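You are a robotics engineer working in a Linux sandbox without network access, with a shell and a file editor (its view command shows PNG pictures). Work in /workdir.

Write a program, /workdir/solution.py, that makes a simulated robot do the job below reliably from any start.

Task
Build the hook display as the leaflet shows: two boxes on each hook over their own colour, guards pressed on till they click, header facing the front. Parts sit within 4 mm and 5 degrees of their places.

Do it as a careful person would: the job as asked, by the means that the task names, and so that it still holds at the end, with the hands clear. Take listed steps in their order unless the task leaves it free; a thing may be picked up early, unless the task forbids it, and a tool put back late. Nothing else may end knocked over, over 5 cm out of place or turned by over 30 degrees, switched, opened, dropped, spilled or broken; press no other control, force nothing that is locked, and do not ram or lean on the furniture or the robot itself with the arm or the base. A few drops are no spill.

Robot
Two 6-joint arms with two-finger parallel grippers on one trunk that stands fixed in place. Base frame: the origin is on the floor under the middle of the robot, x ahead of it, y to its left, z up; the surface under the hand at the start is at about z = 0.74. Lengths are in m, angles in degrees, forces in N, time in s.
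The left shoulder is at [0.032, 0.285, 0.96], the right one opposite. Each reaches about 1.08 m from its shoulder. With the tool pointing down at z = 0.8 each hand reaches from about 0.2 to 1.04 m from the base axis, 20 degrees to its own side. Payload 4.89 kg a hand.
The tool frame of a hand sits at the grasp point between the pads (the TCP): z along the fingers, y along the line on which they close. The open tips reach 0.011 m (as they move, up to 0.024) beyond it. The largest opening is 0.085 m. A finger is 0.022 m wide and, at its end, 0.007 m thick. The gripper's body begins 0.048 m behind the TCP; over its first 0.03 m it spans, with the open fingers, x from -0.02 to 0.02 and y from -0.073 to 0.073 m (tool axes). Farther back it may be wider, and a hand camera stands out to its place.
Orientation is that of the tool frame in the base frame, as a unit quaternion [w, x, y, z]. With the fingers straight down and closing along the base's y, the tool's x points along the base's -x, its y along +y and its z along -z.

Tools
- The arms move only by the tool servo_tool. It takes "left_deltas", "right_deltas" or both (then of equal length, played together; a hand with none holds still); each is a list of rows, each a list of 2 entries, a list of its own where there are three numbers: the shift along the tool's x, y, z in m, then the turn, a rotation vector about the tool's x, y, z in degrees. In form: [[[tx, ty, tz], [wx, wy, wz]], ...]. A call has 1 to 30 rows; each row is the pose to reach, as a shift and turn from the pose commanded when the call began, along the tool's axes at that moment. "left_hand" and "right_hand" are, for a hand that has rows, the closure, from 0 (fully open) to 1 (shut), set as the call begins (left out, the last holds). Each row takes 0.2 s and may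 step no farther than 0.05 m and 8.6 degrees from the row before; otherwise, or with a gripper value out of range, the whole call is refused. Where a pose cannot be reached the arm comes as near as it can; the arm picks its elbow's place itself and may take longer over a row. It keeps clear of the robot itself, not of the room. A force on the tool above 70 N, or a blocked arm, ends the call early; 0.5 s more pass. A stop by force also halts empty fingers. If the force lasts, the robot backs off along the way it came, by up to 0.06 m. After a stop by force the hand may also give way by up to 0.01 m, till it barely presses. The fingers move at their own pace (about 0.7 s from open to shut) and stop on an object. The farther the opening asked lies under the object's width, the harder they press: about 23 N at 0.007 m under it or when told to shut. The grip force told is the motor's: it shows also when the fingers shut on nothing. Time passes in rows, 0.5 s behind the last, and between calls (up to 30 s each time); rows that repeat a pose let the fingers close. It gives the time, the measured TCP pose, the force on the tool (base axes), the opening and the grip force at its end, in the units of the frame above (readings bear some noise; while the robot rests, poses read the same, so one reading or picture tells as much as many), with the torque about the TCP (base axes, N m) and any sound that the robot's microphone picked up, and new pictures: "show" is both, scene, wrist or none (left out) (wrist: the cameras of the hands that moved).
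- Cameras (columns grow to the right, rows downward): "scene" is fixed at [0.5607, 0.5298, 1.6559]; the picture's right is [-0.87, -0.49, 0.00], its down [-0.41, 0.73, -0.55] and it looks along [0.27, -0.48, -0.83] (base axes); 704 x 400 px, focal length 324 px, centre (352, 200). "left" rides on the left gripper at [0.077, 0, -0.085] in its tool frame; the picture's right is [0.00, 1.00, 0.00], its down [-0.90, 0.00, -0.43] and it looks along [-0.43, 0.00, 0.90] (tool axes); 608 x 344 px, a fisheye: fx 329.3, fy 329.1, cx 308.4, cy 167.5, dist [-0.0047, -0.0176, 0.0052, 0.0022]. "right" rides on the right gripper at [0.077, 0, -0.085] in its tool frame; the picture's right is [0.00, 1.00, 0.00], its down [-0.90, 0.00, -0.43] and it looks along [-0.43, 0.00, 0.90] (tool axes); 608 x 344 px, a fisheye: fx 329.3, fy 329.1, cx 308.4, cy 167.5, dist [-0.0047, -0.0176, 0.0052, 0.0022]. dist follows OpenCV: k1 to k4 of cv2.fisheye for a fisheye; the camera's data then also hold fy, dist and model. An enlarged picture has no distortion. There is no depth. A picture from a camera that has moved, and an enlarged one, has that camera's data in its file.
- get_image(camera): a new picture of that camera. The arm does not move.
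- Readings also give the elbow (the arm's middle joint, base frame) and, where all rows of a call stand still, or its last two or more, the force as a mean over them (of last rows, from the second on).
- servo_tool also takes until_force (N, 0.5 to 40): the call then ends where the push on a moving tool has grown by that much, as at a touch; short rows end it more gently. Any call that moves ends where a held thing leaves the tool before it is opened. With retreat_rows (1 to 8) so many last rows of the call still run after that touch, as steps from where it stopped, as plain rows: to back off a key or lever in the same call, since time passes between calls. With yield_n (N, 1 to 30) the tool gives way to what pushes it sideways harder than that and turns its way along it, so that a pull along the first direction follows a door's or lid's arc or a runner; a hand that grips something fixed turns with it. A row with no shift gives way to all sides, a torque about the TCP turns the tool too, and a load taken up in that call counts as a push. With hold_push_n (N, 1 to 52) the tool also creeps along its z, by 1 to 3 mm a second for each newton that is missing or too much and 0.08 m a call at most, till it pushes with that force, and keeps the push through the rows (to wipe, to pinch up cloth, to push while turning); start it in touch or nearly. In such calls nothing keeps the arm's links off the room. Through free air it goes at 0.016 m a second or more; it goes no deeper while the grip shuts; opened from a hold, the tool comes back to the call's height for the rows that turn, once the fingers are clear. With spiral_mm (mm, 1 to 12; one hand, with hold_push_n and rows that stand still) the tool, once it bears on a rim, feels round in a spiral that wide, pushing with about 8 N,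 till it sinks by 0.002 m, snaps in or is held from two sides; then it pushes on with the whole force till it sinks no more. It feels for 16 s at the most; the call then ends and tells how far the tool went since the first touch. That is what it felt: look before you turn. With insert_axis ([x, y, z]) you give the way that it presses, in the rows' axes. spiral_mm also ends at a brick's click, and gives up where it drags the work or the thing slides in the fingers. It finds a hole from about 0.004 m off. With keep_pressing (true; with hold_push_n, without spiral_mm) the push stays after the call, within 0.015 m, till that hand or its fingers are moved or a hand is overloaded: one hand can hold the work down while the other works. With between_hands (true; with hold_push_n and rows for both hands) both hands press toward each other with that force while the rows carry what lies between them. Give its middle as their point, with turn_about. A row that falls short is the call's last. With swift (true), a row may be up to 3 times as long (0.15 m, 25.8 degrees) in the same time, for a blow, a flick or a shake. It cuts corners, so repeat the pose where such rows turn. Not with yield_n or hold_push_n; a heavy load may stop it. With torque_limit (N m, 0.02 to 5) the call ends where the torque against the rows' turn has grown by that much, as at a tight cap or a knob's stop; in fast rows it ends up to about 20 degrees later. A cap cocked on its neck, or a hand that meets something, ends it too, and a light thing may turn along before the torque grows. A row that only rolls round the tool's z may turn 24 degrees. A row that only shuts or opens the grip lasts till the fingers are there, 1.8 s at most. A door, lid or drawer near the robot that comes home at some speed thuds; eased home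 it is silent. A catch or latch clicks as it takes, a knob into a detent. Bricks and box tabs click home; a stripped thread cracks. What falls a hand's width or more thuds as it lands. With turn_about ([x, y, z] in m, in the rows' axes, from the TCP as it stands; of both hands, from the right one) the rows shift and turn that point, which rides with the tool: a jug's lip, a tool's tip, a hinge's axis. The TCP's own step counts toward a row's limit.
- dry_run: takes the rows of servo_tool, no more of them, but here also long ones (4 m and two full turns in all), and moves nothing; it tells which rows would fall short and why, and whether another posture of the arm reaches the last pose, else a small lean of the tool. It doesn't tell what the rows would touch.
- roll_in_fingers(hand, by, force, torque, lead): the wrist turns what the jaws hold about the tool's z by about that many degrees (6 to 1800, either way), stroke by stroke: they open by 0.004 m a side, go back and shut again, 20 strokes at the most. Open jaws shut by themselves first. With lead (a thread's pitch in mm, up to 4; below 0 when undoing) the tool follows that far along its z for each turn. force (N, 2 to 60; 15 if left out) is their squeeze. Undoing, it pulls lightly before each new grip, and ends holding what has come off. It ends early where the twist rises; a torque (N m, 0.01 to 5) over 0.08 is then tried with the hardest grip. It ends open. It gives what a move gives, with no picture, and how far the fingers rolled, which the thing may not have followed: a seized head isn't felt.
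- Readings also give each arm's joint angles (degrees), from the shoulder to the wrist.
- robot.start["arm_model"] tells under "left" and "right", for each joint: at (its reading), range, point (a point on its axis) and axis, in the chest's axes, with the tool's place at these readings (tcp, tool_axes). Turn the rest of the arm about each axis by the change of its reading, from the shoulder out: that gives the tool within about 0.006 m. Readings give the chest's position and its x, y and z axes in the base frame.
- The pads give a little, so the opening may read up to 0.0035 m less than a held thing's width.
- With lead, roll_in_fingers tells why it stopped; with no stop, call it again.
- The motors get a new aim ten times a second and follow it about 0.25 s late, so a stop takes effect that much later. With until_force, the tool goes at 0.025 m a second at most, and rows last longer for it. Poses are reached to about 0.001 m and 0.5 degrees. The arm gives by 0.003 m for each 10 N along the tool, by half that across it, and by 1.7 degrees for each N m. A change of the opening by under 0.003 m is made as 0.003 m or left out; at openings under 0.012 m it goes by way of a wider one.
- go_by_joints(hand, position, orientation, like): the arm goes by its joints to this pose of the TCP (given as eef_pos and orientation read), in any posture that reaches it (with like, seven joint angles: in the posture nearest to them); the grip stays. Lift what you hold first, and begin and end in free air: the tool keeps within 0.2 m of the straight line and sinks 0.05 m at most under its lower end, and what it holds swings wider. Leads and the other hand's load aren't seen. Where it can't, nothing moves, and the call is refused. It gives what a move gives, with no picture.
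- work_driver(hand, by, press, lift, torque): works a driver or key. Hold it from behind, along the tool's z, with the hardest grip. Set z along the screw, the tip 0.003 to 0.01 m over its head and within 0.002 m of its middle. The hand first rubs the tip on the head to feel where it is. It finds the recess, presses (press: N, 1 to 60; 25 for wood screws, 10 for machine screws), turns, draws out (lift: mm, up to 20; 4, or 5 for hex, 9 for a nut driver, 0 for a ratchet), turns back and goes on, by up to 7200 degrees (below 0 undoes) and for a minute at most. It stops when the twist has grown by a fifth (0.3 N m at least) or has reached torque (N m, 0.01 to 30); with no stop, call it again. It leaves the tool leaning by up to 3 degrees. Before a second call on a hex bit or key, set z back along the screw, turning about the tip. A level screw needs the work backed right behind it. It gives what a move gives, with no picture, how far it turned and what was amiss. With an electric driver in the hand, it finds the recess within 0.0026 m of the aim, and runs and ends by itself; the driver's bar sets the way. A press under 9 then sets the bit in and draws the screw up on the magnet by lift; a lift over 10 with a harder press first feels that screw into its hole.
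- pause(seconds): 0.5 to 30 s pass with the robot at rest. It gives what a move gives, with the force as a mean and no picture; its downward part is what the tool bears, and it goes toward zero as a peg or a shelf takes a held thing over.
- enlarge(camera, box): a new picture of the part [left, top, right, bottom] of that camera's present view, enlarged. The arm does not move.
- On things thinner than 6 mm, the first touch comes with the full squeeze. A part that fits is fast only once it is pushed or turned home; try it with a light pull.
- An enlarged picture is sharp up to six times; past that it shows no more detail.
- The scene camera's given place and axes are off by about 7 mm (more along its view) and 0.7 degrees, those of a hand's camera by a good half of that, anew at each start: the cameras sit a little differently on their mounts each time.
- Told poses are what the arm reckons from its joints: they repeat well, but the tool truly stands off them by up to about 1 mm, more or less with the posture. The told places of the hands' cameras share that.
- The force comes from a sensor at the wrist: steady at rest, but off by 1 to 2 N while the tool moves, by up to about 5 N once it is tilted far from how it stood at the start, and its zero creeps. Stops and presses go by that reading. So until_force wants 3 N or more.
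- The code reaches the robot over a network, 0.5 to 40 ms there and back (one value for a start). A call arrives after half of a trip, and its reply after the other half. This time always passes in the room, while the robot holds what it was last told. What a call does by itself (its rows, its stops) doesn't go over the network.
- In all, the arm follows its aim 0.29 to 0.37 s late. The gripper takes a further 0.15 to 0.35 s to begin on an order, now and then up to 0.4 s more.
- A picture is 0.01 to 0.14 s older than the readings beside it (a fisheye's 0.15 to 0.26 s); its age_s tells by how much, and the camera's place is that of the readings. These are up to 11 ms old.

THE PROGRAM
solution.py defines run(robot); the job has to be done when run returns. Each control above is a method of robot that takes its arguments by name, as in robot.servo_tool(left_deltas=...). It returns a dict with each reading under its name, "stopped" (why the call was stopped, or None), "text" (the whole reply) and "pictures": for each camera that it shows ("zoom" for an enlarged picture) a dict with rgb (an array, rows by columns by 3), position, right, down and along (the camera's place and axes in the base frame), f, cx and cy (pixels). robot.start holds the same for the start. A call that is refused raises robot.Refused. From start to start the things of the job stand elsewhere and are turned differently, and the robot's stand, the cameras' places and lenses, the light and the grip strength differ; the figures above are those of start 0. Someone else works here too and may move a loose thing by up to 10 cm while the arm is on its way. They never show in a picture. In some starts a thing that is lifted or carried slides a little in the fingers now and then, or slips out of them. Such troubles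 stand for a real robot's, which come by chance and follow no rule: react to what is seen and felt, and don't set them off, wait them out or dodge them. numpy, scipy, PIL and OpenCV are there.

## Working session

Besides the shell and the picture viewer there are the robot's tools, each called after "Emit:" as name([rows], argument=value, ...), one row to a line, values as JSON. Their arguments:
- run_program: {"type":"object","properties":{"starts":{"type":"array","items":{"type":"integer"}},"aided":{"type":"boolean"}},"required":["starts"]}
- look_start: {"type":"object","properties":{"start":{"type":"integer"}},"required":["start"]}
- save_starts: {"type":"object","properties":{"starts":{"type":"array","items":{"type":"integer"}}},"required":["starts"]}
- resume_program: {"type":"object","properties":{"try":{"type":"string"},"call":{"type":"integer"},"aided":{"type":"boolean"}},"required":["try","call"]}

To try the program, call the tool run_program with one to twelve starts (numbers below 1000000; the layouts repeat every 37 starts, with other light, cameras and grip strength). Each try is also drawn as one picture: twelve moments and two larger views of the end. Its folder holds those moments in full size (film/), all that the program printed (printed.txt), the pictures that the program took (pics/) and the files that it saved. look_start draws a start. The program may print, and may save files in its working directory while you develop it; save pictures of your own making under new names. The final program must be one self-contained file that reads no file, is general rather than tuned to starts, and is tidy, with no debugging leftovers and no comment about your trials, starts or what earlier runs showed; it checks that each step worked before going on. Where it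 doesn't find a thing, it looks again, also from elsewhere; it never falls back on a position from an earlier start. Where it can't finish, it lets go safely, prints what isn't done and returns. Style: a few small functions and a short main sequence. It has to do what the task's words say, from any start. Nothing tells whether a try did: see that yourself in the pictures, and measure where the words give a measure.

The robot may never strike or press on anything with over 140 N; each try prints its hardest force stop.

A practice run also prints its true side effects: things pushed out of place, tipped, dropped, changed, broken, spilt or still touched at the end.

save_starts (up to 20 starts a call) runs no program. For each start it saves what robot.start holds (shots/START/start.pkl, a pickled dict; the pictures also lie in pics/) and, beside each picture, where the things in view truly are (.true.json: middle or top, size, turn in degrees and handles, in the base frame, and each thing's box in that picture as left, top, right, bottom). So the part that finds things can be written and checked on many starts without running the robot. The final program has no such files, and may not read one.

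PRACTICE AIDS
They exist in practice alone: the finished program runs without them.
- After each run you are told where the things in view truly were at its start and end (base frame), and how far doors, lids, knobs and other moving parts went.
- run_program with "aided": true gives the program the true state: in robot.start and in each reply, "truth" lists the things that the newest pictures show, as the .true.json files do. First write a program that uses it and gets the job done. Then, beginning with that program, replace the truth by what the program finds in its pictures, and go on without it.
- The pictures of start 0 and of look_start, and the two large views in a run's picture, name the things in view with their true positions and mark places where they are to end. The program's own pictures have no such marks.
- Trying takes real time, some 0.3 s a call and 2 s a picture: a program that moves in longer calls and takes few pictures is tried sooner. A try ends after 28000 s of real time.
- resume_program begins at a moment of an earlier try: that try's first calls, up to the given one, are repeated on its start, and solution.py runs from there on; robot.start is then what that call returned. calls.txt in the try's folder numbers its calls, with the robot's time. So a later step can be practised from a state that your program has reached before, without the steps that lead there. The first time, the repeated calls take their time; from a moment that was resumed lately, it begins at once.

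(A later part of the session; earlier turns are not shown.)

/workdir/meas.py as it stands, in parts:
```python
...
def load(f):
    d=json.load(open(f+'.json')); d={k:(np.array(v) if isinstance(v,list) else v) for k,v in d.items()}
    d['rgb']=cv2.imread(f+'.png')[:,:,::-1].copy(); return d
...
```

```bash
cd /workdir && cat src/e_world.py src/f_grips.py
```

```text
# ---------------------------------------------------------------- the workplace

NOTHING = np.zeros((0, 4, 4))
UNSEEN = np.array([block(500, 1500, -1500, 1500, 600, 945), block(1050, 1500, -400, 600, 600, 1060)])
TABLE_WALL_SHELVES = np.array([block(-200, 500, -1300, 600, -60, -8), block(500, 700, -1300, 1200, -60, 900),
                               block(-900, 500, 850, 1200, -700, 900)])
LEAFLET_STAND = block(-8, 25, -230, 230, -10, 320)
VIEWPOINTS = np.array(list(itertools.product(range(-180, 180, 15), (10, 22, 34, 46, 58, 70), (0, 180))))


def viewpoint(distance, azimuth, tilt, roll):
    """The pose of a camera that looks down at the origin, tilted toward an azimuth, past the tips of its fingers."""
    sight = turn(Z, azimuth) @ turn(Y, -tilt) @ POINT_DOWN @ turn(Z, roll)
    return sight @ pose(-distance * Z) @ turn(Y, -10) @ turn(Z, 90)


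class World:
    """The two arms, and the things on the table as far as they are known."""

    def __init__(self, robot):
        self.robot = robot
        self.arms = [Arm(robot, name) for name in ('left', 'right')]
        self.things = []
        self.furniture = UNSEEN
        self.table = pose([0.85, -0.1, TABLE])

    def other(self, arm):
        return self.arms[arm is self.arms[0]]

    def all(self, kind):
        return [thing for thing in self.things if thing.kind is kind]

    def solids(self, *left_out):
        return np.concatenate([NOTHING] + [thing.cuboids() for thing in self.things if thing not in left_out])

    def obstacles(self, *left_out):
        return np.concatenate([self.furniture, self.solids(*left_out)])

    def in_the_way(self, arm):
        """The other arm, with a margin round it."""
        body = self.other(arm).body()
        body[:, :3, :3] *= 1 + 0.012 / norm(body[:, :3, :3], axis=1, keepdims=True)
        return body

    def route(self, arm, goal):
        load = arm.grasp @ arm.held.kind.cuboids if arm.held else None
        obstacles = np.concatenate([self.obstacles(arm.held), self.in_the_way(arm)])
        return arm.route(arm.aim, goal, arm.gap, obstacles, load)

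    def move(self, arm, goal, onward=()):
        """Takes an arm to a pose, after parking the other arm if that blocks the way there or onward."""
        clear = arm.room_along([goal, *onward], WIDEST, self.in_the_way(arm)) > -0.002
        way = clear and self.route(arm, goal)
        if not way and not self.other(arm).held:
            self.park(self.other(arm))
            way = self.route(arm, goal)
        if not way:
            raise Trouble(f'the {arm.name} arm has no free way')
        arm.go(way)

    def park(self, arm):
        way = self.route(arm, arm.home)
        if not way:
            raise Trouble(f'the {arm.name} arm has no free way back')
        arm.go(way)

    def picture(self, arm, points=None):
        """A picture from where the arm stands, enlarged to the points if there are any."""
        centre, half = np.array([304, 130]), 240
        if points is not None:
            local = apply(inv(arm.tool @ arm.mount), points)
            radius = norm(local[:, :2], axis=1, keepdims=True) + 1e-9
            pixels = arm.lens['f'] * np.arctan2(radius, local[:, 2:]) * local[:, :2] / radius + [arm.lens['cx'], arm.lens['cy']]
            centre = np.clip((pixels.min(0) + pixels.max(0)) / 2, [150, 40], [458, 304])
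            half = np.clip(np.abs(pixels - centre).max() + 20, 70, 240)
        box = np.clip([centre - [half, 40], centre + [half, 40]], 0, [608, 344]).astype(int)
        reply = self.robot.enlarge(camera=arm.name, box=box.ravel().tolist())
        return View(reply['pictures']['zoom'], arm, np.concatenate([a.body() for a in self.arms]))

    def aim_camera(self, arm, points, hiding, distance, inward, tilt, roll=0, keep_off=NOTHING):
        """Brings a camera to where it sees the points, as nearly as it can from the direction asked."""
        target = (points.min(0) + points.max(0)) / 2
        cameras = pose(target) @ viewpoint(distance, *VIEWPOINTS.T)
        tools = cameras @ inv(arm.mount)
        hiding = np.concatenate([hiding, self.other(arm).body()])
        hidden = np.repeat([behind(T[:3, 3], points, hiding).any(0).mean() for T in cameras[::2]], 2)
        off = norm(cameras[:, :3, 3] - target - viewpoint(distance, -arm.side * inward, tilt, roll)[:3, 3], axis=1) / distance
        costs = off + 2 * hidden + 0.5 * (VIEWPOINTS[:, 2] != roll)
        obstacles = np.concatenate([self.obstacles(), self.in_the_way(arm), keep_off])
        if arm.gap > 0.002:
            arm.set_gap(0)
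        free = (T for T in tools[np.argsort(costs)] if arm.room(T, 0, obstacles) > 0.018)
        for T in itertools.islice(free, 6):
            if way := self.route(arm, T):
                return arm.go(way)
        raise Trouble(f'the {arm.name} camera cannot get to a place to look from')

    def look(self, arm, thing, distance, inward, tilt):
        self.aim_camera(arm, thing.outline(), self.solids(thing), distance, inward, tilt)
        return self.picture(arm, thing.outline())

    def refit(self, thing, views, spread, frame=None):
        """Fits a thing to the pictures, and tells whether it is there. The display moves as one."""
        place, score = fit(thing.kind, thing.pose, views, self.solids(thing), spread, frame)
        if score < thing.kind.least:
            return False
        change = place @ inv(thing.pose)
        for moved in self.things if thing.on_display and thing.kind in (FOOT, PANEL) else [thing]:
            if moved is thing or moved.on_display:
                moved.pose = change @ moved.pose
        return True

    def missing(self, view, *left_out):
        """The things that should show plainly in a picture and do not."""
        gone = []
        for thing in self.things:
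            if thing not in left_out and thing.kind.colour != 'any':
                samples = visible_samples(thing.kind, thing.pose, view, self.solids(thing))
                plain = len(samples) > 0.25 * len(thing.kind.points)
                if plain and likeness(thing.kind, thing.pose[None], [(view, samples)], 2.5 * MM)[0] < 0.3:
                    gone.append(thing)
        return gone


# ---------------------------------------------------------------- taking stock

STOCK = {HOLDER: 1, REST: 1, PANEL: 1, HEADER: 1, **{kind: 2 for kind in BOXES.values()}, GUARD: 3, HOOK: 3}
SEATS = {PANEL: (HOLDER, [shift(z=6)]), HOOK: (REST, [shift(11, y, 59) for y in (-50, 0, 50)])}
IN_A_SEAT = freedom(2, 3, 1, 1, 2, 2)


def overviews(world, directions=((10, 22), (58, 31), (-25, 35))):
    """Pictures of each half of the table, from well above anything that may stand on it."""
    views = []
    for arm in world.arms:
        world.park(world.other(arm))
        half = apply(world.table, np.array([[0.03, 0.21 * arm.side, 0]]))
        for inward, tilt in directions:
            world.aim_camera(arm, half, NOTHING, 0.45, inward, tilt, keep_off=UNSEEN[:1])
            views.append(world.picture(arm))
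    return views


def find_foot(world):
    """Looks for the foot, which gives the table's frame."""
    left, right = world.arms
    for arm, inward, tilt in ((right, 10, 25), (left, 25, 25), (right, 50, 35), (left, 60, 35)):
        world.park(world.other(arm))
        world.aim_camera(arm, world.table[None, :3, 3], NOTHING, 0.45, inward, tilt)
        spots = spots_in(world.table, -170, 170, -250, 250, 8)
        for foot in find(FOOT, spots, [world.picture(arm)], NOTHING, yaws=range(-10, 11, 5)):
            world.table = pose(foot.pose[:3, 3])
            foot.on_display = True
            world.things.append(foot)
            return foot
    raise Trouble('the foot is not to be seen')


def find_leaflet(world, views):
    spots = spots_in(world.table, 160, 400, -300, 400, 8)
    for leaflet in find(LEAFLET, spots, views, world.solids(), postures=[turn(Y, 30)], yaws=(-6, 0, 6)):
        world.furniture = np.concatenate([world.table @ TABLE_WALL_SHELVES, [leaflet.pose @ LEAFLET_STAND]])
        return
    world.furniture = np.concatenate([world.table @ TABLE_WALL_SHELVES, [world.table @ block(210, 500, -200, 450, 0, 290)]])


def find_in_seats(world, kind, views):
    """Looks for the panel in its holder, or for hooks on their rest."""
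    stand, seats = SEATS[kind]
    for holder, seat in itertools.product(world.all(stand), seats):
        thing = Thing(kind, holder.pose @ seat)
        taken = any(alike(kind, thing.pose, other.pose, 0.02, 180) for other in world.all(kind))
        if not taken and len(world.all(kind)) < STOCK[kind] and world.refit(thing, views, IN_A_SEAT, thing.centred()):
            world.things.append(thing)


def turn_print_forward(world, header, views):
    """Sets the header's frame so that its printed face is the front."""
    band = np.array([(0, y, z) for y in range(-95, 96, 3) for z in range(30, 49, 3)]) * MM
    evidence = 0.0
    for view in views:
        eye = apply(inv(header.pose), view.camera()[:3, 3])
        points = apply(header.pose, band + np.sign(eye[0]) * 2 * MM * X)
        points = points[view.sees(points, world.solids(header))]
        if len(points) > 0.3 * len(band) and abs(unit(eye)[0]) > 0.2:
            lightness = sample(view.lab, view.project(points)[0][None])[0, :, 0]
            pale = np.mean(lightness > np.percentile(lightness, 20) + 12)
            evidence -= eye[0] / norm(eye) * len(points) / len(band) * np.clip(pale - 0.1, -0.1, 0.1)
    if evidence < 0:
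        header.pose = header.pose @ turn(Z, 180)
    return evidence


def find_parts(world, views):
    """Searches the table for whatever is not accounted for."""
    spots = spots_in(world.table, -200, 330, -560, 560)
    for kind, count in STOCK.items():
        if kind in SEATS:
            find_in_seats(world, kind, views)
        if len(world.all(kind)) < count:
            found = find(kind, spots, views, world.solids(), count - len(world.all(kind)))
            world.things += found
            if kind is HEADER and found:
                turn_print_forward(world, found[0], views)


def label_colours(foot, views):
    """The colour of the label under each hook."""
    frame = np.concatenate([rectangle(25.5, 59.5) * [1, share, 1] for share in np.linspace(0, 1, 8)])

    def shown(colour, label):
        return sum(sample(view.mask(colour), view.project(apply(foot.pose @ label, frame))[0][None]).sum() for view in views)

    table = {(colour, i): shown(colour, label) for colour in BOXES for i, label in enumerate(LABELS)}
    return max(itertools.permutations(BOXES), key=lambda order: sum(table[colour, i] for i, colour in enumerate(order)))


def survey(world):
    """Finds everything, calibrates the hands' cameras on the foot and reads its labels."""
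    foot = find_foot(world)
    views = overviews(world)
    calibrate(world.arms, foot, views, NOTHING)
    find_leaflet(world, views)
    find_parts(world, views)
    labels, close_ups = apply(foot.pose, slab(-78, -20, -128, 128, 16, 17)), []
    for arm in world.arms[::-1]:
        world.park(world.other(arm))
        for inward, tilt, roll in ((25, 35, 0), (60, 35, 0), (40, 15, 180)):
            world.aim_camera(arm, labels, world.solids(foot), 0.24, inward, tilt, roll)
            close_ups.append(world.picture(arm, labels))
    calibrate(world.arms, foot, views + close_ups, world.solids(foot))
    for thing in world.things:
        if thing is not foot:
            world.refit(thing, views, freedom(2, 2, about_z=1.5))
    return foot, label_colours(foot, close_ups)


def look_again(world):
    """Checks every thing against new pictures, and searches for those that have moved."""
    for directions in (((10, 22), (58, 31), (-25, 35)), ((-60, 30), (100, 30), (25, 50))):
        views = overviews(world, directions)
        for thing in list(world.things):
            spread = freedom(1.5, 1.5, 1, 1, 1, 1) if thing.on_display and thing.kind is not FOOT else ON_TABLE
            if not world.refit(thing, views, spread):
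                world.things.remove(thing)
        find_parts(world, views)
        if all(len(world.all(kind)) == count for kind, count in STOCK.items()):
            return


# ---------------------------------------------------------------- choosing grips

Grip = collections.namedtuple('Grip', 'held taken width opening cost')
Plan = collections.namedtuple('Plan', 'cost arm thing grip take grasp twin')
HOVER, RETREAT = shift(z=-70), shift(z=-55)
SAFE = 0.7 * MM
EASY, AWKWARD = 4, 10


def grips(point, across, width, opening, depth, leans, aside=0, banks=(0,), skews=(0,), cost=0.0):
    """Tool poses in a part's frame that close on a point (millimetres), with the fingers closing along across.

    The tool leans from straight above by each of the leans, the first being the best, and the point lies depth ahead
    of the TCP. A bank turns it round a rod. With a skew it arrives out of line, and the part tips into line as it closes.
    """
    found = []
    for (rank, lean), roll, bank, skew in itertools.product(enumerate(leans), (0, 180), banks, skews):
        frame = shift(*point) @ turn(Z, 90 * (across is X)) @ turn(X, bank)
        tool = turn(Y, -lean) @ POINT_DOWN @ shift(-aside, 0, -depth) @ turn(Z, roll)
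        found.append(Grip(frame @ tool, frame @ turn(X, skew) @ tool, width * MM, (opening + abs(skew) // 2) * MM,
                          cost + 0.15 * rank + abs(bank) / 40 + abs(skew) / 12 + 0.4 * (roll and across is Y)))
    return found


BOX_GRIPS = (grips((-3, 0, 54), Y, 50, 68, 12, (35, 45, 25, 55, 65)) + grips((-3, 0, 54), Y, 50, 60, 12, (35, 45, 25), cost=1)
             + grips((0, 0, 56), X, 22, 40, 12, (0, 25, -25, 50, -50, 70, -70), cost=2))
GRIPS = {
    PANEL: [grip for y in (-38, 38) for grip in grips((3, y, 165), Y, 26, 44, 13.5, (45, 55, 35, 65, 75), aside=12.2)],
    HOOK: grips((-34, 0, -31), Y, 5, 22, 14, (25, 40, 10, 55), banks=(0, 20, -20, 40, -40)),
    GUARD: grips((0, 0, 12), Y, 18, 40, 19, (-30, -45, -20, -60)),
    HEADER: [grip for y in (0, 40, -40, 80, -80) for grip in grips(
        (0, y, 43), X, 4, 28, 12, (25, -25, 0, 45, -45, 62, -62), skews=(0, 14, -14, 26, -26, 38, -38), cost=abs(y) / 80)],
    **{kind: BOX_GRIPS for kind in BOXES.values()}}
STEADYING_GRIPS = [grip for y in (38, -38) for grip in grips((0, y, 172), Y, 26, 40, 19.5, (20, 10, 30, 0))]


def tightness(room):
    return (4 * MM / room) ** 2


def alternatives(kind):
    """The turns after which a part is just as before. The header's two faces differ."""
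    return kind.twins[:1] if kind is HEADER else kind.twins


def takes(arm, thing, grip, obstacles):
    """The ways in which an arm can come to hold a thing by a grip, as (cost, tool pose, the thing's pose in the tool)."""
    floor = apply(thing.pose, thing.kind.hull.points)[:, 2].min() + 1.5 * MM
    found = []
    for twin in alternatives(thing.kind):
        T = thing.pose @ twin @ grip.taken
        if T[2, 2] > -0.2 or arm.joints(T) is None:
            continue
        lowest = min(corners(T @ hand_cuboids(gap)[:12])[:, 2].min() for gap in (grip.width, grip.opening))
        back = pose(min(0, (lowest - floor) / -T[2, 2]) * Z)
        if back[2, 3] < -0.012:
            continue
        T = T @ back
        room = arm.room_along([T, T @ HOVER], grip.opening, obstacles)
        if room > SAFE and clearance(T @ hand_cuboids(grip.opening), thing.cuboids()) > 0:
            found.append((tightness(room) - 100 * back[2, 3], T, inv(grip.held @ back)))
    return found


def deliveries(arm, kind, grip, way, obstacles):
    """The ways in which an arm can take a part along these poses and let go, as (cost, twin, last tool pose)."""
    found = []
    for twin in alternatives(kind):
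        tools = [T @ twin @ grip.held for T in way[::-1]]
        if tools[0][2, 2] < 0.1 and (room := arm.room_along([tools[0], tools[0] @ RETREAT], letting_go(grip), obstacles)) > SAFE:
            room = min(room, arm.room_along(tools, grip.width, obstacles))
            if room > SAFE:
                found.append((tightness(room), twin, tools[0]))
    return found


def letting_go(grip):
    return grip.width + 11 * MM


def best_plan(world, things, way):
    """The best way to pick up one of the things and take it along these poses, or None.

    Things near the display go first, since it hems them in as it grows.
    """
    best, kind = None, things[0].kind
    round_the_place = world.obstacles(*things[:len(things) == 1])
    distances = [norm(thing.centre()[:2] - way[-1][:2, 3]) for thing in things]
    for grip, arm in itertools.product(sorted(GRIPS[kind], key=lambda grip: grip.cost), world.arms):
        if best and best.cost < grip.cost + 0.8:
            break
        ends = deliveries(arm, kind, grip, way, round_the_place)
        for thing, distance in zip(things, distances) if ends else ():
            for (cost, T, grasp), (more, twin, end) in itertools.product(takes(arm, thing, grip, world.obstacles(thing)), ends):
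                turning, reaching_across = np.abs(arm.joints(T) - arm.joints(end)).sum(), abs(T[1, 3] - arm.base[1])
                total = grip.cost + cost + more + 0.3 * turning + 2 * reaching_across + 6 * (distance - min(distances))
                if not best or total < best.cost:
                    best = Plan(total, arm, thing, grip, T, grasp, twin)
    return best


def free_spots(world, thing):
    """Places on the table with the most room for a thing and the hand, within easy reach and away from the edge."""
    spots = spots_in(world.table, -110, 130, -480, 420, 30)
    reach = norm(thing.kind.hull.max_bound - thing.kind.centre) + 0.06
    obstacles = world.solids(thing)
    room = np.array([clearance(pose(spot)[None] @ block(-1, 1, -1, 1, 0, 200), obstacles, reach) for spot in spots])
    costs = -20 * room + norm(spots - thing.centre(), axis=1) + 3 * np.maximum(0, spots[:, 0] - 0.82)
    chosen = []
    for spot in spots[np.argsort(costs)]:
        if len(chosen) < 3 and all(norm(spot - other) > 0.12 for other in chosen):
            chosen.append(spot)
    return chosen


def lowering(place):
    return [shift(z=25) @ place, place]


def staging(world, thing, way):
    """A plan to set a thing down elsewhere so that it can be taken anew, and where. It may take more than one."""
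    kind, fallback = thing.kind, None
    for spot, posture, yaw in itertools.product(free_spots(world, thing), kind.postures, (0, 180, 45, -45, 90, -90, 135, -135)):
        staged = Thing(kind, pose(spot) @ turn(Z, yaw) @ posture)
        if clearance(staged.cuboids(), world.solids(thing)) > 0.012:
            onward = best_plan(world, [staged], way)
            good = onward and onward.cost < AWKWARD
            if (good or not fallback) and (plan := best_plan(world, [thing], lowering(staged.pose))):
                fallback = plan, staged.pose
                if good:
                    break
    if not fallback:
        raise Trouble(f'there is no grip on the {kind.name}')
    return fallback
```

```bash
cd /workdir && cat src/g_task.py src/z_debug.py
```

```text
# ---------------------------------------------------------------- handling

RIDING = freedom(1.5, 1.5, 1, 0.3, 0.5, 0.4)
IN_THE_FINGERS = freedom(4, 1, 4, 1.2, 5, 1.5)
NEAR_ITS_PLACE = freedom(3, 3, 3, 2, 2, 2)


def close_on(arm, kind, grip):
    """Shuts the fingers, gently on a carton, and checks that the part is between them."""
    arm.set_gap(grip.width - 4 * MM if kind in BOXES.values() else 0)
    if not grip.width - 3.3 * MM < arm.gap < grip.width + 2 * MM:
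        raise Trouble(f'the fingers shut at {arm.gap / MM:.1f} mm instead of {grip.width / MM:.0f} mm')


def reach(arm, take):
    """Feels forward from a hover to a grip's pose."""
    arm.go([take @ shift(z=-45)])
    if arm.follow([take], step=0.005, until_force=9) and apart(arm.tool, take)[0] > 2.5 * MM:
        raise Trouble('the fingers met something on their way')
    arm.follow([take])


def pick_up(world, plan, lift):
    """Takes a last look at a thing from above it, grips it and lifts it."""
    arm, thing, grip = plan.arm, plan.thing, plan.grip
    take = inv(thing.pose) @ plan.take
    world.move(arm, plan.take @ HOVER, [plan.take])
    arm.set_gap(max(grip.opening, 0.06 * (arm.room(arm.aim, 0.06, world.obstacles()) > 0.005)))
    view = world.picture(arm)
    if not world.refit(thing, [view], freedom(2.5, 2.5, 0.4, 0.5, 0.5, 3)):
        raise Trouble(f'the {thing.kind.name} is not where it was')
    for gone in world.missing(view, thing):
        raise Trouble(f'a {gone.kind.name} is not where it was')
    if arm.gap > grip.opening + 2 * MM:
        arm.set_gap(grip.opening)
    reach(arm, thing.pose @ take)
    close_on(arm, thing.kind, grip)
    arm.held, arm.grasp, arm.held_gap, thing.on_display = thing, plan.grasp, arm.gap, False
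    arm.go([pose(lift) @ arm.aim], step=0.012)


def carry(arm, places, **options):
    """Moves the held thing through these poses."""
    return arm.follow([place @ inv(arm.grasp) for place in places], **options)


def see_in_hand(world, arm, views):
    """Measures how the held thing sits in the fingers, and tells whether it could."""
    seen = any(world.refit(arm.held, views, scale * IN_THE_FINGERS, arm.tool @ shift(z=12)) for scale in (1, 2.5))
    arm.grasp = inv(arm.tool) @ arm.held.pose
    return seen


def let_go(arm, grip):
    arm.held = None
    arm.set_gap(letting_go(grip))
    arm.go([arm.aim @ RETREAT], step=0.012)


def set_down(world, plan, place):
    """Stands the held thing on the table."""
    arm = plan.arm
    above, place = (T @ plan.twin for T in lowering(place))
    world.move(arm, above @ inv(arm.grasp), [place @ inv(arm.grasp)])
    see_in_hand(world, arm, [world.picture(arm, arm.held.outline())])
    carry(arm, [above], step=0.01)
    carry(arm, [place], step=0.004, until_force=7)
    let_go(arm, plan.grip)


def steady(world, arm, near):
    """Takes hold of the panel's tab that is nearer to a point."""
    panel = world.all(PANEL)[0]
    obstacles = np.concatenate([world.obstacles(panel), world.in_the_way(arm)])
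    options = [(grip.cost + cost + 15 * abs(near[1] - T[1, 3]), T, grip) for grip in STEADYING_GRIPS
               for cost, T, _ in takes(arm, panel, grip, obstacles)]
    if not options:
        raise Trouble('the panel cannot be held')
    _, take, grip = min(options, key=lambda option: option[0])
    world.move(arm, take @ RETREAT)
    arm.set_gap(grip.opening)
    reach(arm, take)
    close_on(arm, PANEL, grip)
    return grip


# ---------------------------------------------------------------- the job

class Step:
    """One part's place on the display, and the way there as shifts from it: a hover, further stations and a last push."""

    def __init__(self, name, kind, base, offset, stations, push):
        self.name, self.kind, self.base, self.offset = name, kind, base, offset
        self.stations, self.push = stations, push
        self.thing = None

    def goal(self):
        return self.base.thing.pose @ self.offset

    def way(self):
        return [self.goal() @ station for station in self.stations + [self.push]]

    def outline(self, thing):
        """Points on a thing and on this place."""
        return np.concatenate([thing.outline(), Thing(self.kind, self.goal()).outline()])

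    def error(self, thing):
        """How far a thing is from this place, in millimetres along the place's axes and in degrees."""
        off = inv(self.goal()) @ thing.pose
        tilt = np.degrees(np.arccos(np.clip(off[2, 2], -1, 1)))
        angle = tilt if self.kind is GUARD else np.degrees(norm(rotvec_of(off @ alternatives(self.kind)), axis=1).min())
        return (apply(off, self.kind.centre) - self.kind.centre) / MM, angle

    def done(self, world):
        if self.thing not in world.things or not self.thing.on_display:
            return False
        if self.base is None:
            return True
        offset, angle = self.error(self.thing)
        return norm(offset) < 2.8 and angle < 3.8


def leaflet_stages(foot, colours):
    """The leaflet's steps. Those within a stage may be done in any order."""
    start = Step('foot', FOOT, None, None, [], None)
    start.thing = foot
    panel = Step('panel', PANEL, start, shift(40, 0, 16), [shift(z=40)], shift(z=-1.5))
    hooks = [Step(f'hook over {colour}', HOOK, panel, shift(0, y, 160), [shift(-22, 0, 32), shift(0, 0, 30)], shift(z=-1.5))
             for y, colour in zip(HOOK_PLACES, colours)]
    rear, front = ([Step(f'{name} {colour} box', BOXES[colour], hook, shift(x, 0, -116), [shift(-108 - x, 0, 4.5), shift(z=4.5)],
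                         shift(z=0.5)) for hook, colour in zip(hooks, colours)] for name, x in (('rear', -27.5), ('front', -52)))
    guards = [Step(f'guard over {colour}', GUARD, hook, shift(-73, 0, -31) @ turn(Y, -90), [shift(z=24)], shift(z=-12))
              for hook, colour in zip(hooks, colours)]
    header = Step('header', HEADER, panel, shift(z=165), [shift(z=24)], shift(z=-1))
    return [[panel], hooks, rear, front, guards, [header]]


def both_views(world, step, thing):
    """A picture from each hand, set right by the part that is built on."""
    base = world.all(FOOT if step.kind is PANEL else PANEL)[0]
    views = [world.picture(arm, step.outline(thing)) for arm in world.arms]
    if not world.refit(base, views, RIDING):
        raise Trouble('the display is not where it was')
    for view in views:
        seen = refine(base.kind, base.pose, [view], world.solids(base), freedom(1, 1, 1), np.eye(4))
        view.told = base.pose @ inv(seen) @ view.told
    return views


def lower_in(world, arm, way):
    """Takes the held part from the hover to its seat, and tells whether it got there."""
    if carry(arm, way[:-1], step=0.005, until_force=9) and apart(arm.held.pose, way[-2])[0] > 3 * MM:
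        return False
    carry(arm, way[-1:], step=0.004, until_force=8)
    return apart(arm.held.pose, way[-1])[0] < 4.5 * MM


def press_home(world, arm, way):
    """Starts a guard on its rod, and presses it on until it clicks while the other hand holds the panel."""
    hover, helper = way[0], world.other(arm)
    carry(arm, [hover])
    resting = arm.force
    carry(arm, [hover @ shift(z=-17)], step=0.004)
    if norm(arm.force - resting) > 7:
        return False
    hold, clicked = steady(world, helper, hover[:3, 3]), False
    for depth in range(21, 38, 2):
        carry(arm, [hover @ shift(z=-depth)], step=0.004)
        clicked = 'snap' in arm.heard or 'click' in arm.heard
        if clicked or norm(arm.force - resting) > 48:
            break
    carry(arm, [arm.held.pose], step=0.004)
    let_go(helper, hold)
    return clicked


def insert(world, step, plan):
    """Lines the held part up with its place, seen from both hands, and puts it in."""
    arm, helper, seat = plan.arm, world.other(plan.arm), press_home if step.kind is GUARD else lower_in
    for miss in ((0, 0), (0, 0), (0.8, 0.8), (-0.8, -0.8), (0.8, -0.8), (-0.8, 0.8)):
        tools = [T @ plan.twin @ inv(arm.grasp) for T in step.way()]
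        busy = np.concatenate([T @ hand_cuboids(letting_go(plan.grip)) for T in tools + [tools[-1] @ RETREAT]])
        world.aim_camera(helper, step.outline(arm.held), world.solids(arm.held), 0.3, 75, 50, keep_off=busy)
        if not see_in_hand(world, arm, both_views(world, step, arm.held)):
            raise Trouble(f'the {step.kind.name} does not show in the fingers')
        way = [shift(*miss) @ T @ plan.twin for T in step.way()]
        if seat(world, arm, way):
            return
        print(f'{step.name}: it met resistance, lining it up again')
        carry(arm, [T for T in way[-2::-1] if apart(T, way[0])[0] < apart(arm.held.pose, way[0])[0]], step=0.008)
    raise Trouble(f'the {step.kind.name} does not go in')


def put_in_place(world, step, plan):
    """Carries the held part to its place, puts it in, lets go and looks at how it sits."""
    arm, thing = plan.arm, plan.thing
    tools = [T @ plan.twin @ inv(arm.grasp) for T in step.way()]
    world.move(arm, tools[0], tools[1:])
    insert(world, step, plan)
    let_go(arm, plan.grip)
    thing.pose, thing.on_display, step.thing = step.goal() @ plan.twin, True, thing
    if not world.refit(thing, both_views(world, step, thing), NEAR_ITS_PLACE):
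        raise Trouble(f'the {step.kind.name} is not to be seen in its place')


def work_on(world, steps):
    """Does whichever of these steps is the easiest, or sets a part down so that it can be taken better."""
    options = []
    for step in steps:
        loose = [thing for thing in world.all(step.kind) if not thing.on_display]
        if not loose:
            raise Trouble(f'no {step.kind.name} has been found')
        options.append((best_plan(world, loose, step.way()[:-1] + [step.goal()]), step, loose[0]))
        if options[-1][0] and options[-1][0].cost < EASY:
            break
    plan, step, thing = min(options, key=lambda option: option[0].cost if option[0] else np.inf)
    if plan and plan.cost < 2 * AWKWARD:
        pick_up(world, plan, LIFT.get(step.kind, 0.02) * Z)
        put_in_place(world, step, plan)
    else:
        plan, place = staging(world, thing, step.way()[:-1] + [step.goal()])
        pick_up(world, plan, LIFT.get(step.kind, 0.02) * Z)
        set_down(world, plan, place)


LIFT = {PANEL: 0.035, HOOK: 0.045}


def run(robot):
    world = World(robot)
    stages = leaflet_stages(*survey(world))
    for stage in stages:
        for _ in range(6):
            if steps := [step for step in stage if not step.done(world)]:
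                work_on(world, steps)
    for arm in world.arms:
        world.park(arm)


# ================================================================ development overlay (not part of the final program)
import pickle, time as _time, traceback
np.set_printoptions(precision=1, suppress=True, linewidth=200)
_D = dict(calls=0, truth={}, shots=[], clock=0, t0=_time.time())
_NAMES = {'teal box': 'lens wipes box', 'yellow box': 'shoe wipes box', 'red box': 'stain wipes box', 'panel': 'peg panel',
          'hook': 'display hook', 'guard': 'tip guard', 'header': 'header sign', 'foot': 'display foot'}
def _log(*a): print('%3d %3.0fs' % (_D['calls'], _D['clock']), *a)
def _terr(thing):
    T = [t for t in _D.get('last') or [] if t['name'] == _NAMES.get(thing.kind.name, thing.kind.name)]
    if not T: return ''
    t = min(T, key=lambda t: norm(thing.centre() - t['centre']))
    return 'truth-err %s tilt %s' % ((thing.centre() - t['centre']) * 1e3, t['tilt'])
class _Robot:
    def __init__(s, robot): s.r = robot; s.start = robot.start; s.Refused = robot.Refused
    def __getattr__(s, name):
        def call(**k):
            r = getattr(s.r, name)(**k); _D['calls'] += 1; _D['clock'] = r.get('clock', _D['clock'])
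            if r.get('truth'): _D['last'] = r['truth']
            if name == 'enlarge': _D['pic'] = r['pictures']['zoom']
            if r.get('stopped'): _log('   stopped:', r['stopped'][:150])
            if 'heard:' in r['text']: _log('   heard:', r['text'].partition('heard:')[2][:60].split('\n')[0])
            return r
        return call
_picture = World.picture
def _p(s, arm, points=None):
    v = _picture(s, arm, points); v.no = _D['calls']
    _D['shots'].append(dict(no=v.no, arm=arm.name, pic={k: x for k, x in _D['pic'].items() if k != 'rgb'}, body=v.robot_body, balance=arm.white_balance,
        errors={a.name: a.mount_error for a in s.arms}, tools={a.name: a.tool for a in s.arms}, gaps={a.name: a.gap for a in s.arms}, furniture=s.furniture, table=s.table,
        things=[(t.kind.name, t.pose, t.on_display, any(a.held is t for a in s.arms)) for t in s.things], truth=_D.get('last')))
    return v
World.picture = _p
_fit = fit
def fit(*a, **k):
    r = _fit(*a, **k); _D['q'] = r[1]; return r
_refit = World.refit
def _r(s, thing, views, spread, frame=None):
    before = thing.pose.copy(); c = thing.centre(); ok = _refit(s, thing, views, spread, frame)
    if len(views) < 6 or not ok:
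        _log('   refit', thing.kind.name, [v.no for v in views], 'q %.2f' % _D['q'], 'ok' if ok else 'FAILED', 'moved', (thing.centre() - c) * 1e3, np.degrees(rotvec_of(thing.pose @ inv(before))), _terr(thing))
    return ok
World.refit = _r
def _wrap(name, before=None, after=None):
    f = globals()[name]
    def g(*a, **k):
        if before: before(*a, **k)
        r = f(*a, **k)
        if after: after(r, *a, **k)
        return r
    globals()[name] = g
_wrap('pick_up', lambda w, p, *a: _log('PICK', p.thing.kind.name, p.arm.name, 'grip', [g is p.grip for g in GRIPS[p.thing.kind]].index(True), 'cost %.1f' % p.cost, p.thing.centre() * 1e3),
      lambda r, w, p, *a: _log('   gap %.1f' % (p.arm.gap * 1e3), 'force', p.arm.force))
_wrap('set_down', lambda *a: _log('SET DOWN'))
_wrap('lower_in', None, lambda r, w, arm, way: _log('   lowered', r, (inv(way[-1]) @ arm.held.pose)[:3, 3] * 1e3, 'force', arm.force))
_wrap('put_in_place', None, lambda r, w, step, p: _log('PLACED', step.name, step.error(p.thing)[0], '%.1f deg' % step.error(p.thing)[1], 'done' if step.done(w) else 'NOT DONE'))
_wrap('turn_print_forward', None, lambda r, *a: _log('print evidence %.3f' % r))
_wrap('survey', None, lambda r, w: _log('SURVEY', r[1], [t.kind.name[:3] for t in w.things], [a.mount_error * [1e3, 1e3, 1e3, 57, 57, 57] for a in w.arms]))
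_wrap('look_again', lambda *a: _log('LOOK AGAIN'), lambda r, w: _log('   now', [(t.kind.name, (t.centre() * 1e3).astype(int).tolist()) for t in w.things if not t.on_display]))
_carry = carry
def carry(arm, places, **k):
    r = _carry(arm, places, **k)
    if arm.held and arm.held.kind is GUARD: _log('     guard', arm.held.pose[:3, 3] * 1e3, arm.force)
    return r
_run = run
def run(robot):
    try: _run(_Robot(robot))
    except Exception: traceback.print_exc(file=__import__('sys').stdout)
    _log('END, real time %.0f' % (_time.time() - _D['t0']))
    pickle.dump(_D['shots'], open('shots.pkl', 'wb'))
```

```bash
cd /workdir && ls runs/015_start1 runs | head -60 && python3 - <<'E'
import pickle, numpy as np
np.set_printoptions(precision=1, suppress=True, linewidth=200)
S=pickle.load(open('runs/015_start1/shots.pkl','rb'))
print(len(S)); print(S[-1]['truth'][0])
last={}
for s in S:
    if not s['truth']: continue
    b=[(t['name'][:5], tuple((np.array(t['centre'])*1e3).round().astype(int)), t.get('tilt')) for t in s['truth'] if 'box' in t['name'] and t['centre'][2]>0.81]
    print(s['no'], s['arm'], ' '.join('%s %d,%d,%d t%s |'%(n,*c,tl) for n,c,tl in sorted(b)))
E
```

```text
runs:
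002_start0
003_start7
004_start5
005_start5
006_start5
007_start5
008_start10
008_start12
008_start18
009_start0
009_start1
009_start10
009_start12
009_start18
009_start2
009_start3
009_start5
010_start5
011_start5
012_start5
013_start1
013_start11
013_start14
013_start15
013_start16
013_start17
013_start19
013_start4
013_start8
013_start9
014_start16
015_start1

runs/015_start1:
calls.txt
film
film.png
pics
printed.txt
shots.pkl
solution.py
83
{'name': 'peg panel', 'centre': [0.884, -0.1, 0.845], 'size': [0.228, 0.006, 0.179], 'yaw': -90.0, 'tilt': 1, 'foot_top_z': [0.756, 0.935]}
4 right 
8 left 
10 left 
12 left 
15 right 
17 right 
19 right 
22 right 
24 right 
27 right 
30 left 
32 left 
35 left 
38 right 
48 left 
49 right 
54 left 
55 right 
58 right 
68 left 
69 right 
74 left 
75 right 
78 right 
87 left 
88 right 
93 left 
94 right 
97 right 
106 left 
107 right 
112 left 
113 right 
116 left 
125 left lens  778,-25,849 t1 |
126 right lens  778,-25,849 t1 |
131 left lens  858,-23,847 t1 |
132 right lens  858,-23,847 t1 |
135 left lens  858,-23,847 t1 |
144 left lens  858,-23,847 t1 | shoe  776,-99,850 t0 |
145 right lens  858,-23,847 t1 | shoe  776,-99,850 t0 |
150 left lens  858,-23,847 t1 | shoe  858,-99,847 t1 |
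151 right lens  858,-23,847 t1 | shoe  858,-99,847 t1 |
154 left lens  858,-23,847 t1 | shoe  858,-99,847 t1 |
163 left lens  858,-23,847 t1 | shoe  858,-99,847 t1 | stain 778,-176,851 t1 |
164 right lens  858,-23,847 t1 | shoe  858,-99,847 t1 | stain 778,-176,851 t1 |
169 left lens  858,-23,847 t1 | shoe  858,-99,847 t1 | stain 857,-175,847 t1 |
170 right lens  858,-23,847 t1 | shoe  858,-99,847 t1 | stain 857,-175,847 t1 |
173 left lens  858,-23,847 t1 | shoe  858,-99,847 t1 | stain 857,-175,847 t1 |
181 left lens  775,-24,850 t1 | lens  858,-23,847 t1 | shoe  858,-99,847 t1 | stain 857,-175,847 t1 |
182 right lens  775,-24,850 t1 | lens  858,-23,847 t1 | shoe  858,-99,847 t1 | stain 857,-175,847 t1 |
187 left lens  833,-23,847 t2 | lens  857,-23,847 t2 | shoe  858,-99,847 t1 | stain 857,-175,847 t1 |
188 right lens  833,-23,847 t2 | lens  857,-23,847 t2 | shoe  858,-99,847 t1 | stain 857,-175,847 t1 |
191 left lens  833,-23,847 t2 | lens  857,-23,847 t2 | shoe  858,-99,847 t1 | stain 857,-175,847 t1 |
199 left lens  833,-23,847 t2 | lens  857,-23,847 t2 | shoe  774,-100,850 t1 | shoe  858,-99,847 t1 | stain 857,-175,847 t1 |
200 right lens  833,-23,847 t2 | lens  857,-23,847 t2 | shoe  774,-100,850 t1 | shoe  858,-99,847 t1 | stain 857,-175,847 t1 |
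205 left lens  833,-23,847 t2 | lens  857,-23,847 t2 | shoe  833,-99,847 t2 | shoe  856,-99,847 t2 | stain 857,-175,847 t1 |
206 right lens  833,-23,847 t2 | lens  857,-23,847 t2 | shoe  833,-99,847 t2 | shoe  856,-99,847 t2 | stain 857,-175,847 t1 |
209 left lens  833,-23,847 t2 | lens  857,-23,847 t2 | shoe  833,-99,847 t2 | shoe  856,-99,847 t2 | stain 857,-175,847 t1 |
217 left lens  833,-23,847 t2 | lens  857,-23,847 t2 | shoe  833,-99,847 t2 | shoe  856,-99,847 t2 | stain 775,-176,850 t1 | stain 857,-175,847 t1 |
218 right lens  833,-23,847 t2 | lens  857,-23,847 t2 | shoe  833,-99,847 t2 | shoe  856,-99,847 t2 | stain 775,-176,850 t1 | stain 857,-175,847 t1 |
223 left lens  833,-23,847 t2 | lens  857,-23,847 t2 | shoe  833,-99,847 t2 | shoe  855,-99,847 t2 | stain 833,-175,847 t2 | stain 857,-175,847 t1 |
224 right lens  833,-23,847 t2 | lens  857,-23,847 t2 | shoe  833,-99,847 t2 | shoe  855,-99,847 t2 | stain 833,-175,847 t2 | stain 857,-175,847 t1 |
228 right lens  833,-23,847 t2 | lens  857,-23,847 t2 | shoe  833,-99,847 t2 | shoe  855,-99,847 t2 | stain 833,-175,847 t2 | stain 857,-175,847 t1 |
238 left lens  833,-23,847 t2 | lens  857,-23,847 t2 | shoe  833,-99,847 t2 | shoe  855,-99,847 t2 | stain 833,-175,847 t2 | stain 857,-175,847 t1 |
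239 right lens  833,-23,847 t2 | lens  857,-23,847 t2 | shoe  833,-99,847 t2 | shoe  855,-99,847 t2 | stain 833,-175,847 t2 | stain 857,-175,847 t1 |
260 left lens  818,-24,846 t2 | lens  845,-24,847 t2 | shoe  833,-100,847 t1 | shoe  855,-100,847 t1 | stain 826,-176,846 t2 | stain 850,-176,847 t2 |
261 right lens  818,-24,846 t2 | lens  845,-24,847 t2 | shoe  833,-100,847 t1 | shoe  855,-100,847 t1 | stain 826,-176,846 t2 | stain 850,-176,847 t2 |
264 right lens  818,-24,846 t2 | lens  845,-24,847 t2 | shoe  833,-100,847 t1 | shoe  855,-100,847 t1 | stain 826,-176,846 t2 | stain 850,-176,847 t2 |
274 left lens  818,-24,846 t2 | lens  845,-24,847 t2 | shoe  833,-100,847 t1 | shoe  855,-100,847 t1 | stain 826,-176,846 t2 | stain 850,-176,847 t2 |
275 right lens  818,-24,846 t2 | lens  845,-24,847 t2 | shoe  833,-100,847 t1 | shoe  855,-100,847 t1 | stain 826,-176,846 t2 | stain 850,-176,847 t2 |
295 left lens  814,-24,846 t1 | lens  836,-24,847 t2 | shoe  833,-100,847 t1 | shoe  855,-100,847 t1 | stain 817,-176,846 t2 | stain 841,-176,847 t2 |
296 right lens  814,-24,846 t1 | lens  836,-24,847 t2 | shoe  833,-100,847 t1 | shoe  855,-100,847 t1 | stain 817,-176,846 t2 | stain 841,-176,847 t2 |
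299 right lens  814,-24,846 t1 | lens  836,-24,847 t2 | shoe  833,-100,847 t1 | shoe  855,-100,847 t1 | stain 817,-176,846 t2 | stain 841,-176,847 t2 |
309 left lens  814,-24,846 t1 | lens  836,-24,847 t2 | shoe  833,-100,847 t1 | shoe  855,-100,847 t1 | stain 817,-176,846 t2 | stain 841,-176,847 t2 |
310 right lens  814,-24,846 t1 | lens  836,-24,847 t2 | shoe  833,-100,847 t1 | shoe  855,-100,847 t1 | stain 817,-176,846 t2 | stain 841,-176,847 t2 |
330 left lens  814,-24,846 t1 | lens  836,-24,847 t2 | shoe  833,-100,847 t1 | shoe  855,-100,847 t1 | stain 815,-176,846 t2 | stain 839,-176,847 t2 |
331 right lens  814,-24,846 t1 | lens  836,-24,847 t2 | shoe  833,-100,847 t1 | shoe  855,-100,847 t1 | stain 815,-176,846 t2 | stain 839,-176,847 t2 |
334 left lens  814,-24,846 t1 | lens  836,-24,847 t2 | shoe  833,-100,847 t1 | shoe  855,-100,847 t1 | stain 815,-176,846 t2 | stain 839,-176,847 t2 |
345 left lens  814,-24,846 t1 | lens  836,-24,847 t2 | shoe  833,-100,847 t1 | shoe  855,-100,847 t1 | stain 815,-176,846 t2 | stain 839,-176,847 t2 |
346 right lens  814,-24,846 t1 | lens  836,-24,847 t2 | shoe  833,-100,847 t1 | shoe  855,-100,847 t1 | stain 815,-176,846 t2 | stain 839,-176,847 t2 |
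351 left lens  814,-24,846 t1 | lens  836,-24,847 t2 | shoe  833,-100,847 t1 | shoe  855,-100,847 t1 | stain 814,-176,846 t2 | stain 839,-176,847 t2 |
352 right lens  814,-24,846 t1 | lens  836,-24,847 t2 | shoe  833,-100,847 t1 | shoe  855,-100,847 t1 | stain 814,-176,846 t2 | stain 839,-176,847 t2 |
```

```bash
cd /workdir && cut -c1-170 runs/015_start1/printed.txt | grep -v refit | sed -n 1,200p
```

```text
 19  42s print evidence 0.197
 35  96s SURVEY ('teal', 'yellow', 'red') ['foo', 'pan', 'hoo', 'pan', 'hea', 'tea', 'tea', 'yel', 'yel', 'red', 'red', 'gua', 'gua', 'gua', 'hoo', 'hoo', 'hoo'] [array([
 35  96s PICK panel right grip 0 cost 0.5 [1010.7 -428.   836.9]
 44 116s    gap 25.5 force [ 0.4 -2.  -3.1]
 51 136s    lowered True [0.5 0.  2.4] force [ 0.2 -3.2  2.3]
 55 140s PLACED panel [-0. -0.  0.] 0.0 deg done
 55 140s PICK hook right grip 0 cost 1.4 [ 877.9 -356.8  779.8]
 64 155s    gap 4.4 force [ 0.  -1.1 -2. ]
 71 174s    lowered True [-0.2 -0.1  0.4] force [ 0.  -0.5 -0.4]
 75 177s PLACED hook over teal [ 0.6  0.5 -1. ] 0.6 deg done
 75 177s PICK hook right grip 0 cost 1.2 [ 877.8 -406.7  780.2]
 84 193s    gap 4.4 force [-0.1 -1.3 -1.8]
 90 204s    lowered True [ 0.3 -0.1  0.6] force [ 1.1 -1.  -0.7]
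 94 208s PLACED hook over yellow [ 0.9  0.5 -1. ] 0.4 deg done
 94 208s PICK hook right grip 0 cost 1.2 [ 877.9 -456.8  780. ]
103 223s    gap 4.4 force [-0.4 -1.  -1.3]
109 233s    lowered True [ 0.  -0.   0.7] force [ 0.3 -0.7  1.8]
113 236s PLACED hook over red [ 0.6  0.4 -0.9] 0.7 deg done
113 236s PICK teal box left grip 0 cost 1.9 [796.9 193.5 787. ]
121 251s    gap 49.2 force [ 1.1  1.7 -1.3]
128 266s    lowered True [ 0.4 -0.1  0.4] force [0.6 1.8 2.4]
132 269s PLACED rear teal box [0.5 0.  0.7] 0.5 deg done
132 269s PICK yellow box left grip 0 cost 2.3 [904.3  82.  787. ]
140 282s    gap 49.2 force [-0.5  2.1  0.7]
147 301s    lowered True [-0.4  0.3  0.9] force [0.5 2.2 0.1]
151 304s PLACED rear yellow box [-0.1 -0.3  0.8] 0.3 deg done
151 304s PICK red box left grip 0 cost 2.7 [944.7 190.8 787. ]
159 319s    gap 49.6 force [-0.4  1.5  0.2]
166 339s    lowered True [ 0.5 -0.1  1.3] force [0.5 3.  1.8]
170 342s PLACED rear red box [-0.3  0.   0.6] 0.4 deg done
170 342s PICK teal box left grip 6 cost 2.9 [727.1 152.2 787. ]
178 357s    gap 49.2 force [ 1.9  3.3 -1. ]
184 368s    lowered True [-0.  -0.   0.5] force [1.5 4.  0.4]
188 372s PLACED front teal box [0.  0.3 0.7] 0.9 deg done
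188 372s PICK yellow box left grip 6 cost 2.3 [875.1 314.8 787. ]
196 386s    gap 49.6 force [ 1.5  3.5 -1.1]
202 397s    lowered True [0.2 0.2 0.3] force [1.4 3.6 1. ]
206 400s PLACED front yellow box [-0.  -0.   0.2] 0.7 deg done
206 400s PICK red box left grip 8 cost 2.8 [740.3  79.5 787. ]
214 414s    gap 49.2 force [ 1.4  4.2 -0.4]
220 424s    lowered True [0.3 0.3 0.5] force [ 2.3  4.2 -0.8]
224 427s PLACED front red box [-0.   0.1  0.9] 0.5 deg done
224 427s PICK guard right grip 0 cost 1.6 [ 685.2 -273.6  750. ]
234 451s    gap 18.1 force [-0.3 -0.1  0.3]
240 463s      guard [787.7 -25.  883.2] [ 1.4 -3.2 -1. ]
241 465s      guard [804.1 -24.4 883.7] [-0.6 -3.3  0.7]
248 478s      guard [807.9 -24.1 883.9] [-1.2 -4.4  1.4]
249 478s      guard [810.  -24.5 884. ] [-1.7 -4.7  1.6]
250 480s      guard [811.5 -24.8 884.2] [-1.7 -4.6  2.2]
251 480s      guard [811.9 -24.7 884.3] [-8.1 -6.8  2.7]
252 482s      guard [814.6 -24.5 884.1] [-5.2 -6.6  1.9]
253 483s      guard [814.7 -24.5 884.2] [-9.1 -7.3  2.5]
254 484s    heard:  snap
254 484s      guard [816.1 -24.5 884.6] [-14.5  -7.9   2.3]
255 485s      guard [815.6 -24.6 884.2] [-3.  -5.1  0.1]
261 491s PLACED guard over teal [ 0.2  0.5 -0.2] 1.3 deg done
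261 491s PICK guard right grip 0 cost 1.5 [ 731.3 -288.2  750. ]
270 509s    gap 17.0 force [ 1.7 -1.3 -0.5]
276 521s      guard [ 788.2 -100.1  883.1] [ 3.2 -6.1 -0.2]
277 522s      guard [ 804.2 -100.1  884.3] [ 3.  -6.2 -0.6]
284 536s      guard [809.3 -99.2 884.7] [ 3.4 -6.6 -0.6]
285 537s      guard [810.5 -99.4 884.6] [ 2.9 -6.7 -0.6]
286 538s      guard [811.2 -99.9 884.5] [-0.6 -6.6 -0.3]
287 539s      guard [812.1 -99.5 884.5] [-4.1 -7.9  0. ]
288 540s      guard [812.5 -99.8 884.4] [-7.4 -8.4  0.2]
289 541s    heard:  snap
289 541s      guard [ 813.8 -100.2  884.2] [-10.7  -9.6   0. ]
290 542s      guard [ 813.1 -100.1  884. ] [ 1.1 -6.9 -0.6]
296 549s PLACED guard over yellow [-0.7  0.3  0.1] 0.8 deg done
296 549s PICK guard right grip 0 cost 1.4 [ 783.5 -332.2  750. ]
305 565s    gap 17.8 force [ 1.2 -1.2 -0.5]
311 576s      guard [ 787.6 -176.5  884. ] [ 4.  -6.5 -0.5]
312 578s      guard [ 804.4 -175.9  884.5] [ 3.  -6.9 -0.6]
319 591s      guard [ 808.6 -176.3  884.6] [ 2.9 -6.7 -0.8]
320 592s      guard [ 810.5 -176.3  884.4] [ 3.  -6.8 -0.6]
321 593s      guard [ 812.1 -175.9  884.6] [ 1.9 -6.8 -1. ]
322 594s      guard [ 812.7 -175.8  884.6] [-4.  -7.2 -0.4]
323 595s      guard [ 813.2 -176.   884.9] [-5.9 -7.1 -0.4]
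324 596s    heard:  snap
324 596s      guard [ 814.4 -175.7  885.1] [-9.6 -6.8  0. ]
325 597s      guard [ 813.6 -175.6  884.7] [ 3.6 -7.7 -0.8]
331 604s PLACED guard over red [-0.1  0.2 -0.5] 1.1 deg done
331 604s PICK header left grip 350 cost 2.7 [1043.2   27.7  768. ]
340 621s    gap 4.1 force [-1.9  2.4  0.9]
348 638s    lowered True [ 0.2  1.6 -1. ] force [-2.   5.1  2.8]
352 642s PLACED header [-0.7 -2.8 -0.5] 1.1 deg NOT DONE
Traceback (most recent call last):
  File "solution.py", line 1422, in run
    try: _run(_Robot(robot))
         ~~~~^^^^^^^^^^^^^^^
  File "solution.py", line 1353, in run
    work_on(world, steps)
    ~~~~~~~^^^^^^^^^^^^^^
  File "solution.py", line 1330, in work_on
    raise Trouble(f'no {step.kind.name} has been found')
<run_path>.Trouble: no header has been found
352 642s END, real time 893
```

```bash
cd /workdir && sed -n 226,262p runs/015_start1/calls.txt | cut -c1-200; python3 - <<'E'
import pickle
s=pickle.load(open('/workdir/shots/1/start.pkl','rb')); print(s.keys()); print(s['pictures']['left'].keys())
E
head -c 1500 exp.py
```

```text
226 440.9 s servo_tool
227 442.3 s servo_tool
228 442.4 s enlarge
229 443.7 s servo_tool
230 444.9 s servo_tool
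231 447.6 s servo_tool
232 448.6 s servo_tool
233 450.0 s servo_tool
234 451.4 s servo_tool
235 455.4 s servo_tool
236 457.1 s servo_tool
237 461.2 s servo_tool
238 461.2 s enlarge
239 461.2 s enlarge
240 462.8 s servo_tool
241 464.6 s servo_tool
242 468.8 s servo_tool
243 470.2 s servo_tool
244 471.4 s servo_tool
245 474.2 s servo_tool
246 475.3 s servo_tool
247 476.5 s servo_tool
248 477.5 s servo_tool
249 478.5 s servo_tool
250 479.5 s servo_tool
251 480.5 s servo_tool
252 481.6 s servo_tool
253 482.6 s servo_tool
254 483.6 s servo_tool
255 484.8 s servo_tool
256 486.0 s servo_tool
257 488.0 s servo_tool
258 489.2 s servo_tool
259 491.3 s servo_tool
260 491.3 s enlarge
261 491.3 s enlarge
262 499.1 s servo_tool
dict_keys(['stopped', 'text', 'clock', 'left_eef_pos', 'left_orientation', 'left_ft_force', 'left_wrist_torque', 'left_finger_gap', 'left_grasp_force', 'left_joint angles', 'left_elbow', 'right_eef_pos', 'right_orientation', 'right_ft_force', 'right_wrist_torque', 'right_finger_gap', 'right_grasp_force', 'right_joint angles', 'right_elbow', 'chest position', 'chest axes', 'pictures', 'arm_model'])
dict_keys(['position', 'right', 'down', 'along', 'f', 'cx', 'cy', 'fy', 'dist', 'model', 'age_s', 'rgb'])
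import pickle
def run(robot):
    L = Arm(robot, 'left'); data = []
    room = np.array([block(500, 1500, -1500, 1500, 600, 945)])
    for p, lean in (((0.6, 0.3, 1.15), 55), ((0.5, 0.3, 1.25), 55), ((0.7, 0.3, 1.2), 55), ((0.6, 0.32, 1.05), 55)):
        T = pose(p) @ turn(Z, 90) @ turn(Y, -lean) @ POINT_DOWN
        way = L.route(L.aim, T, 0.085, room)
        if way:
            L.follow(way + way[-1:]); data.append(robot.enlarge(camera='left', box=[104, 60, 504, 300])['pictures']['zoom'])
    pickle.dump(data, open('views.pkl', 'wb')); print(len(data))
```

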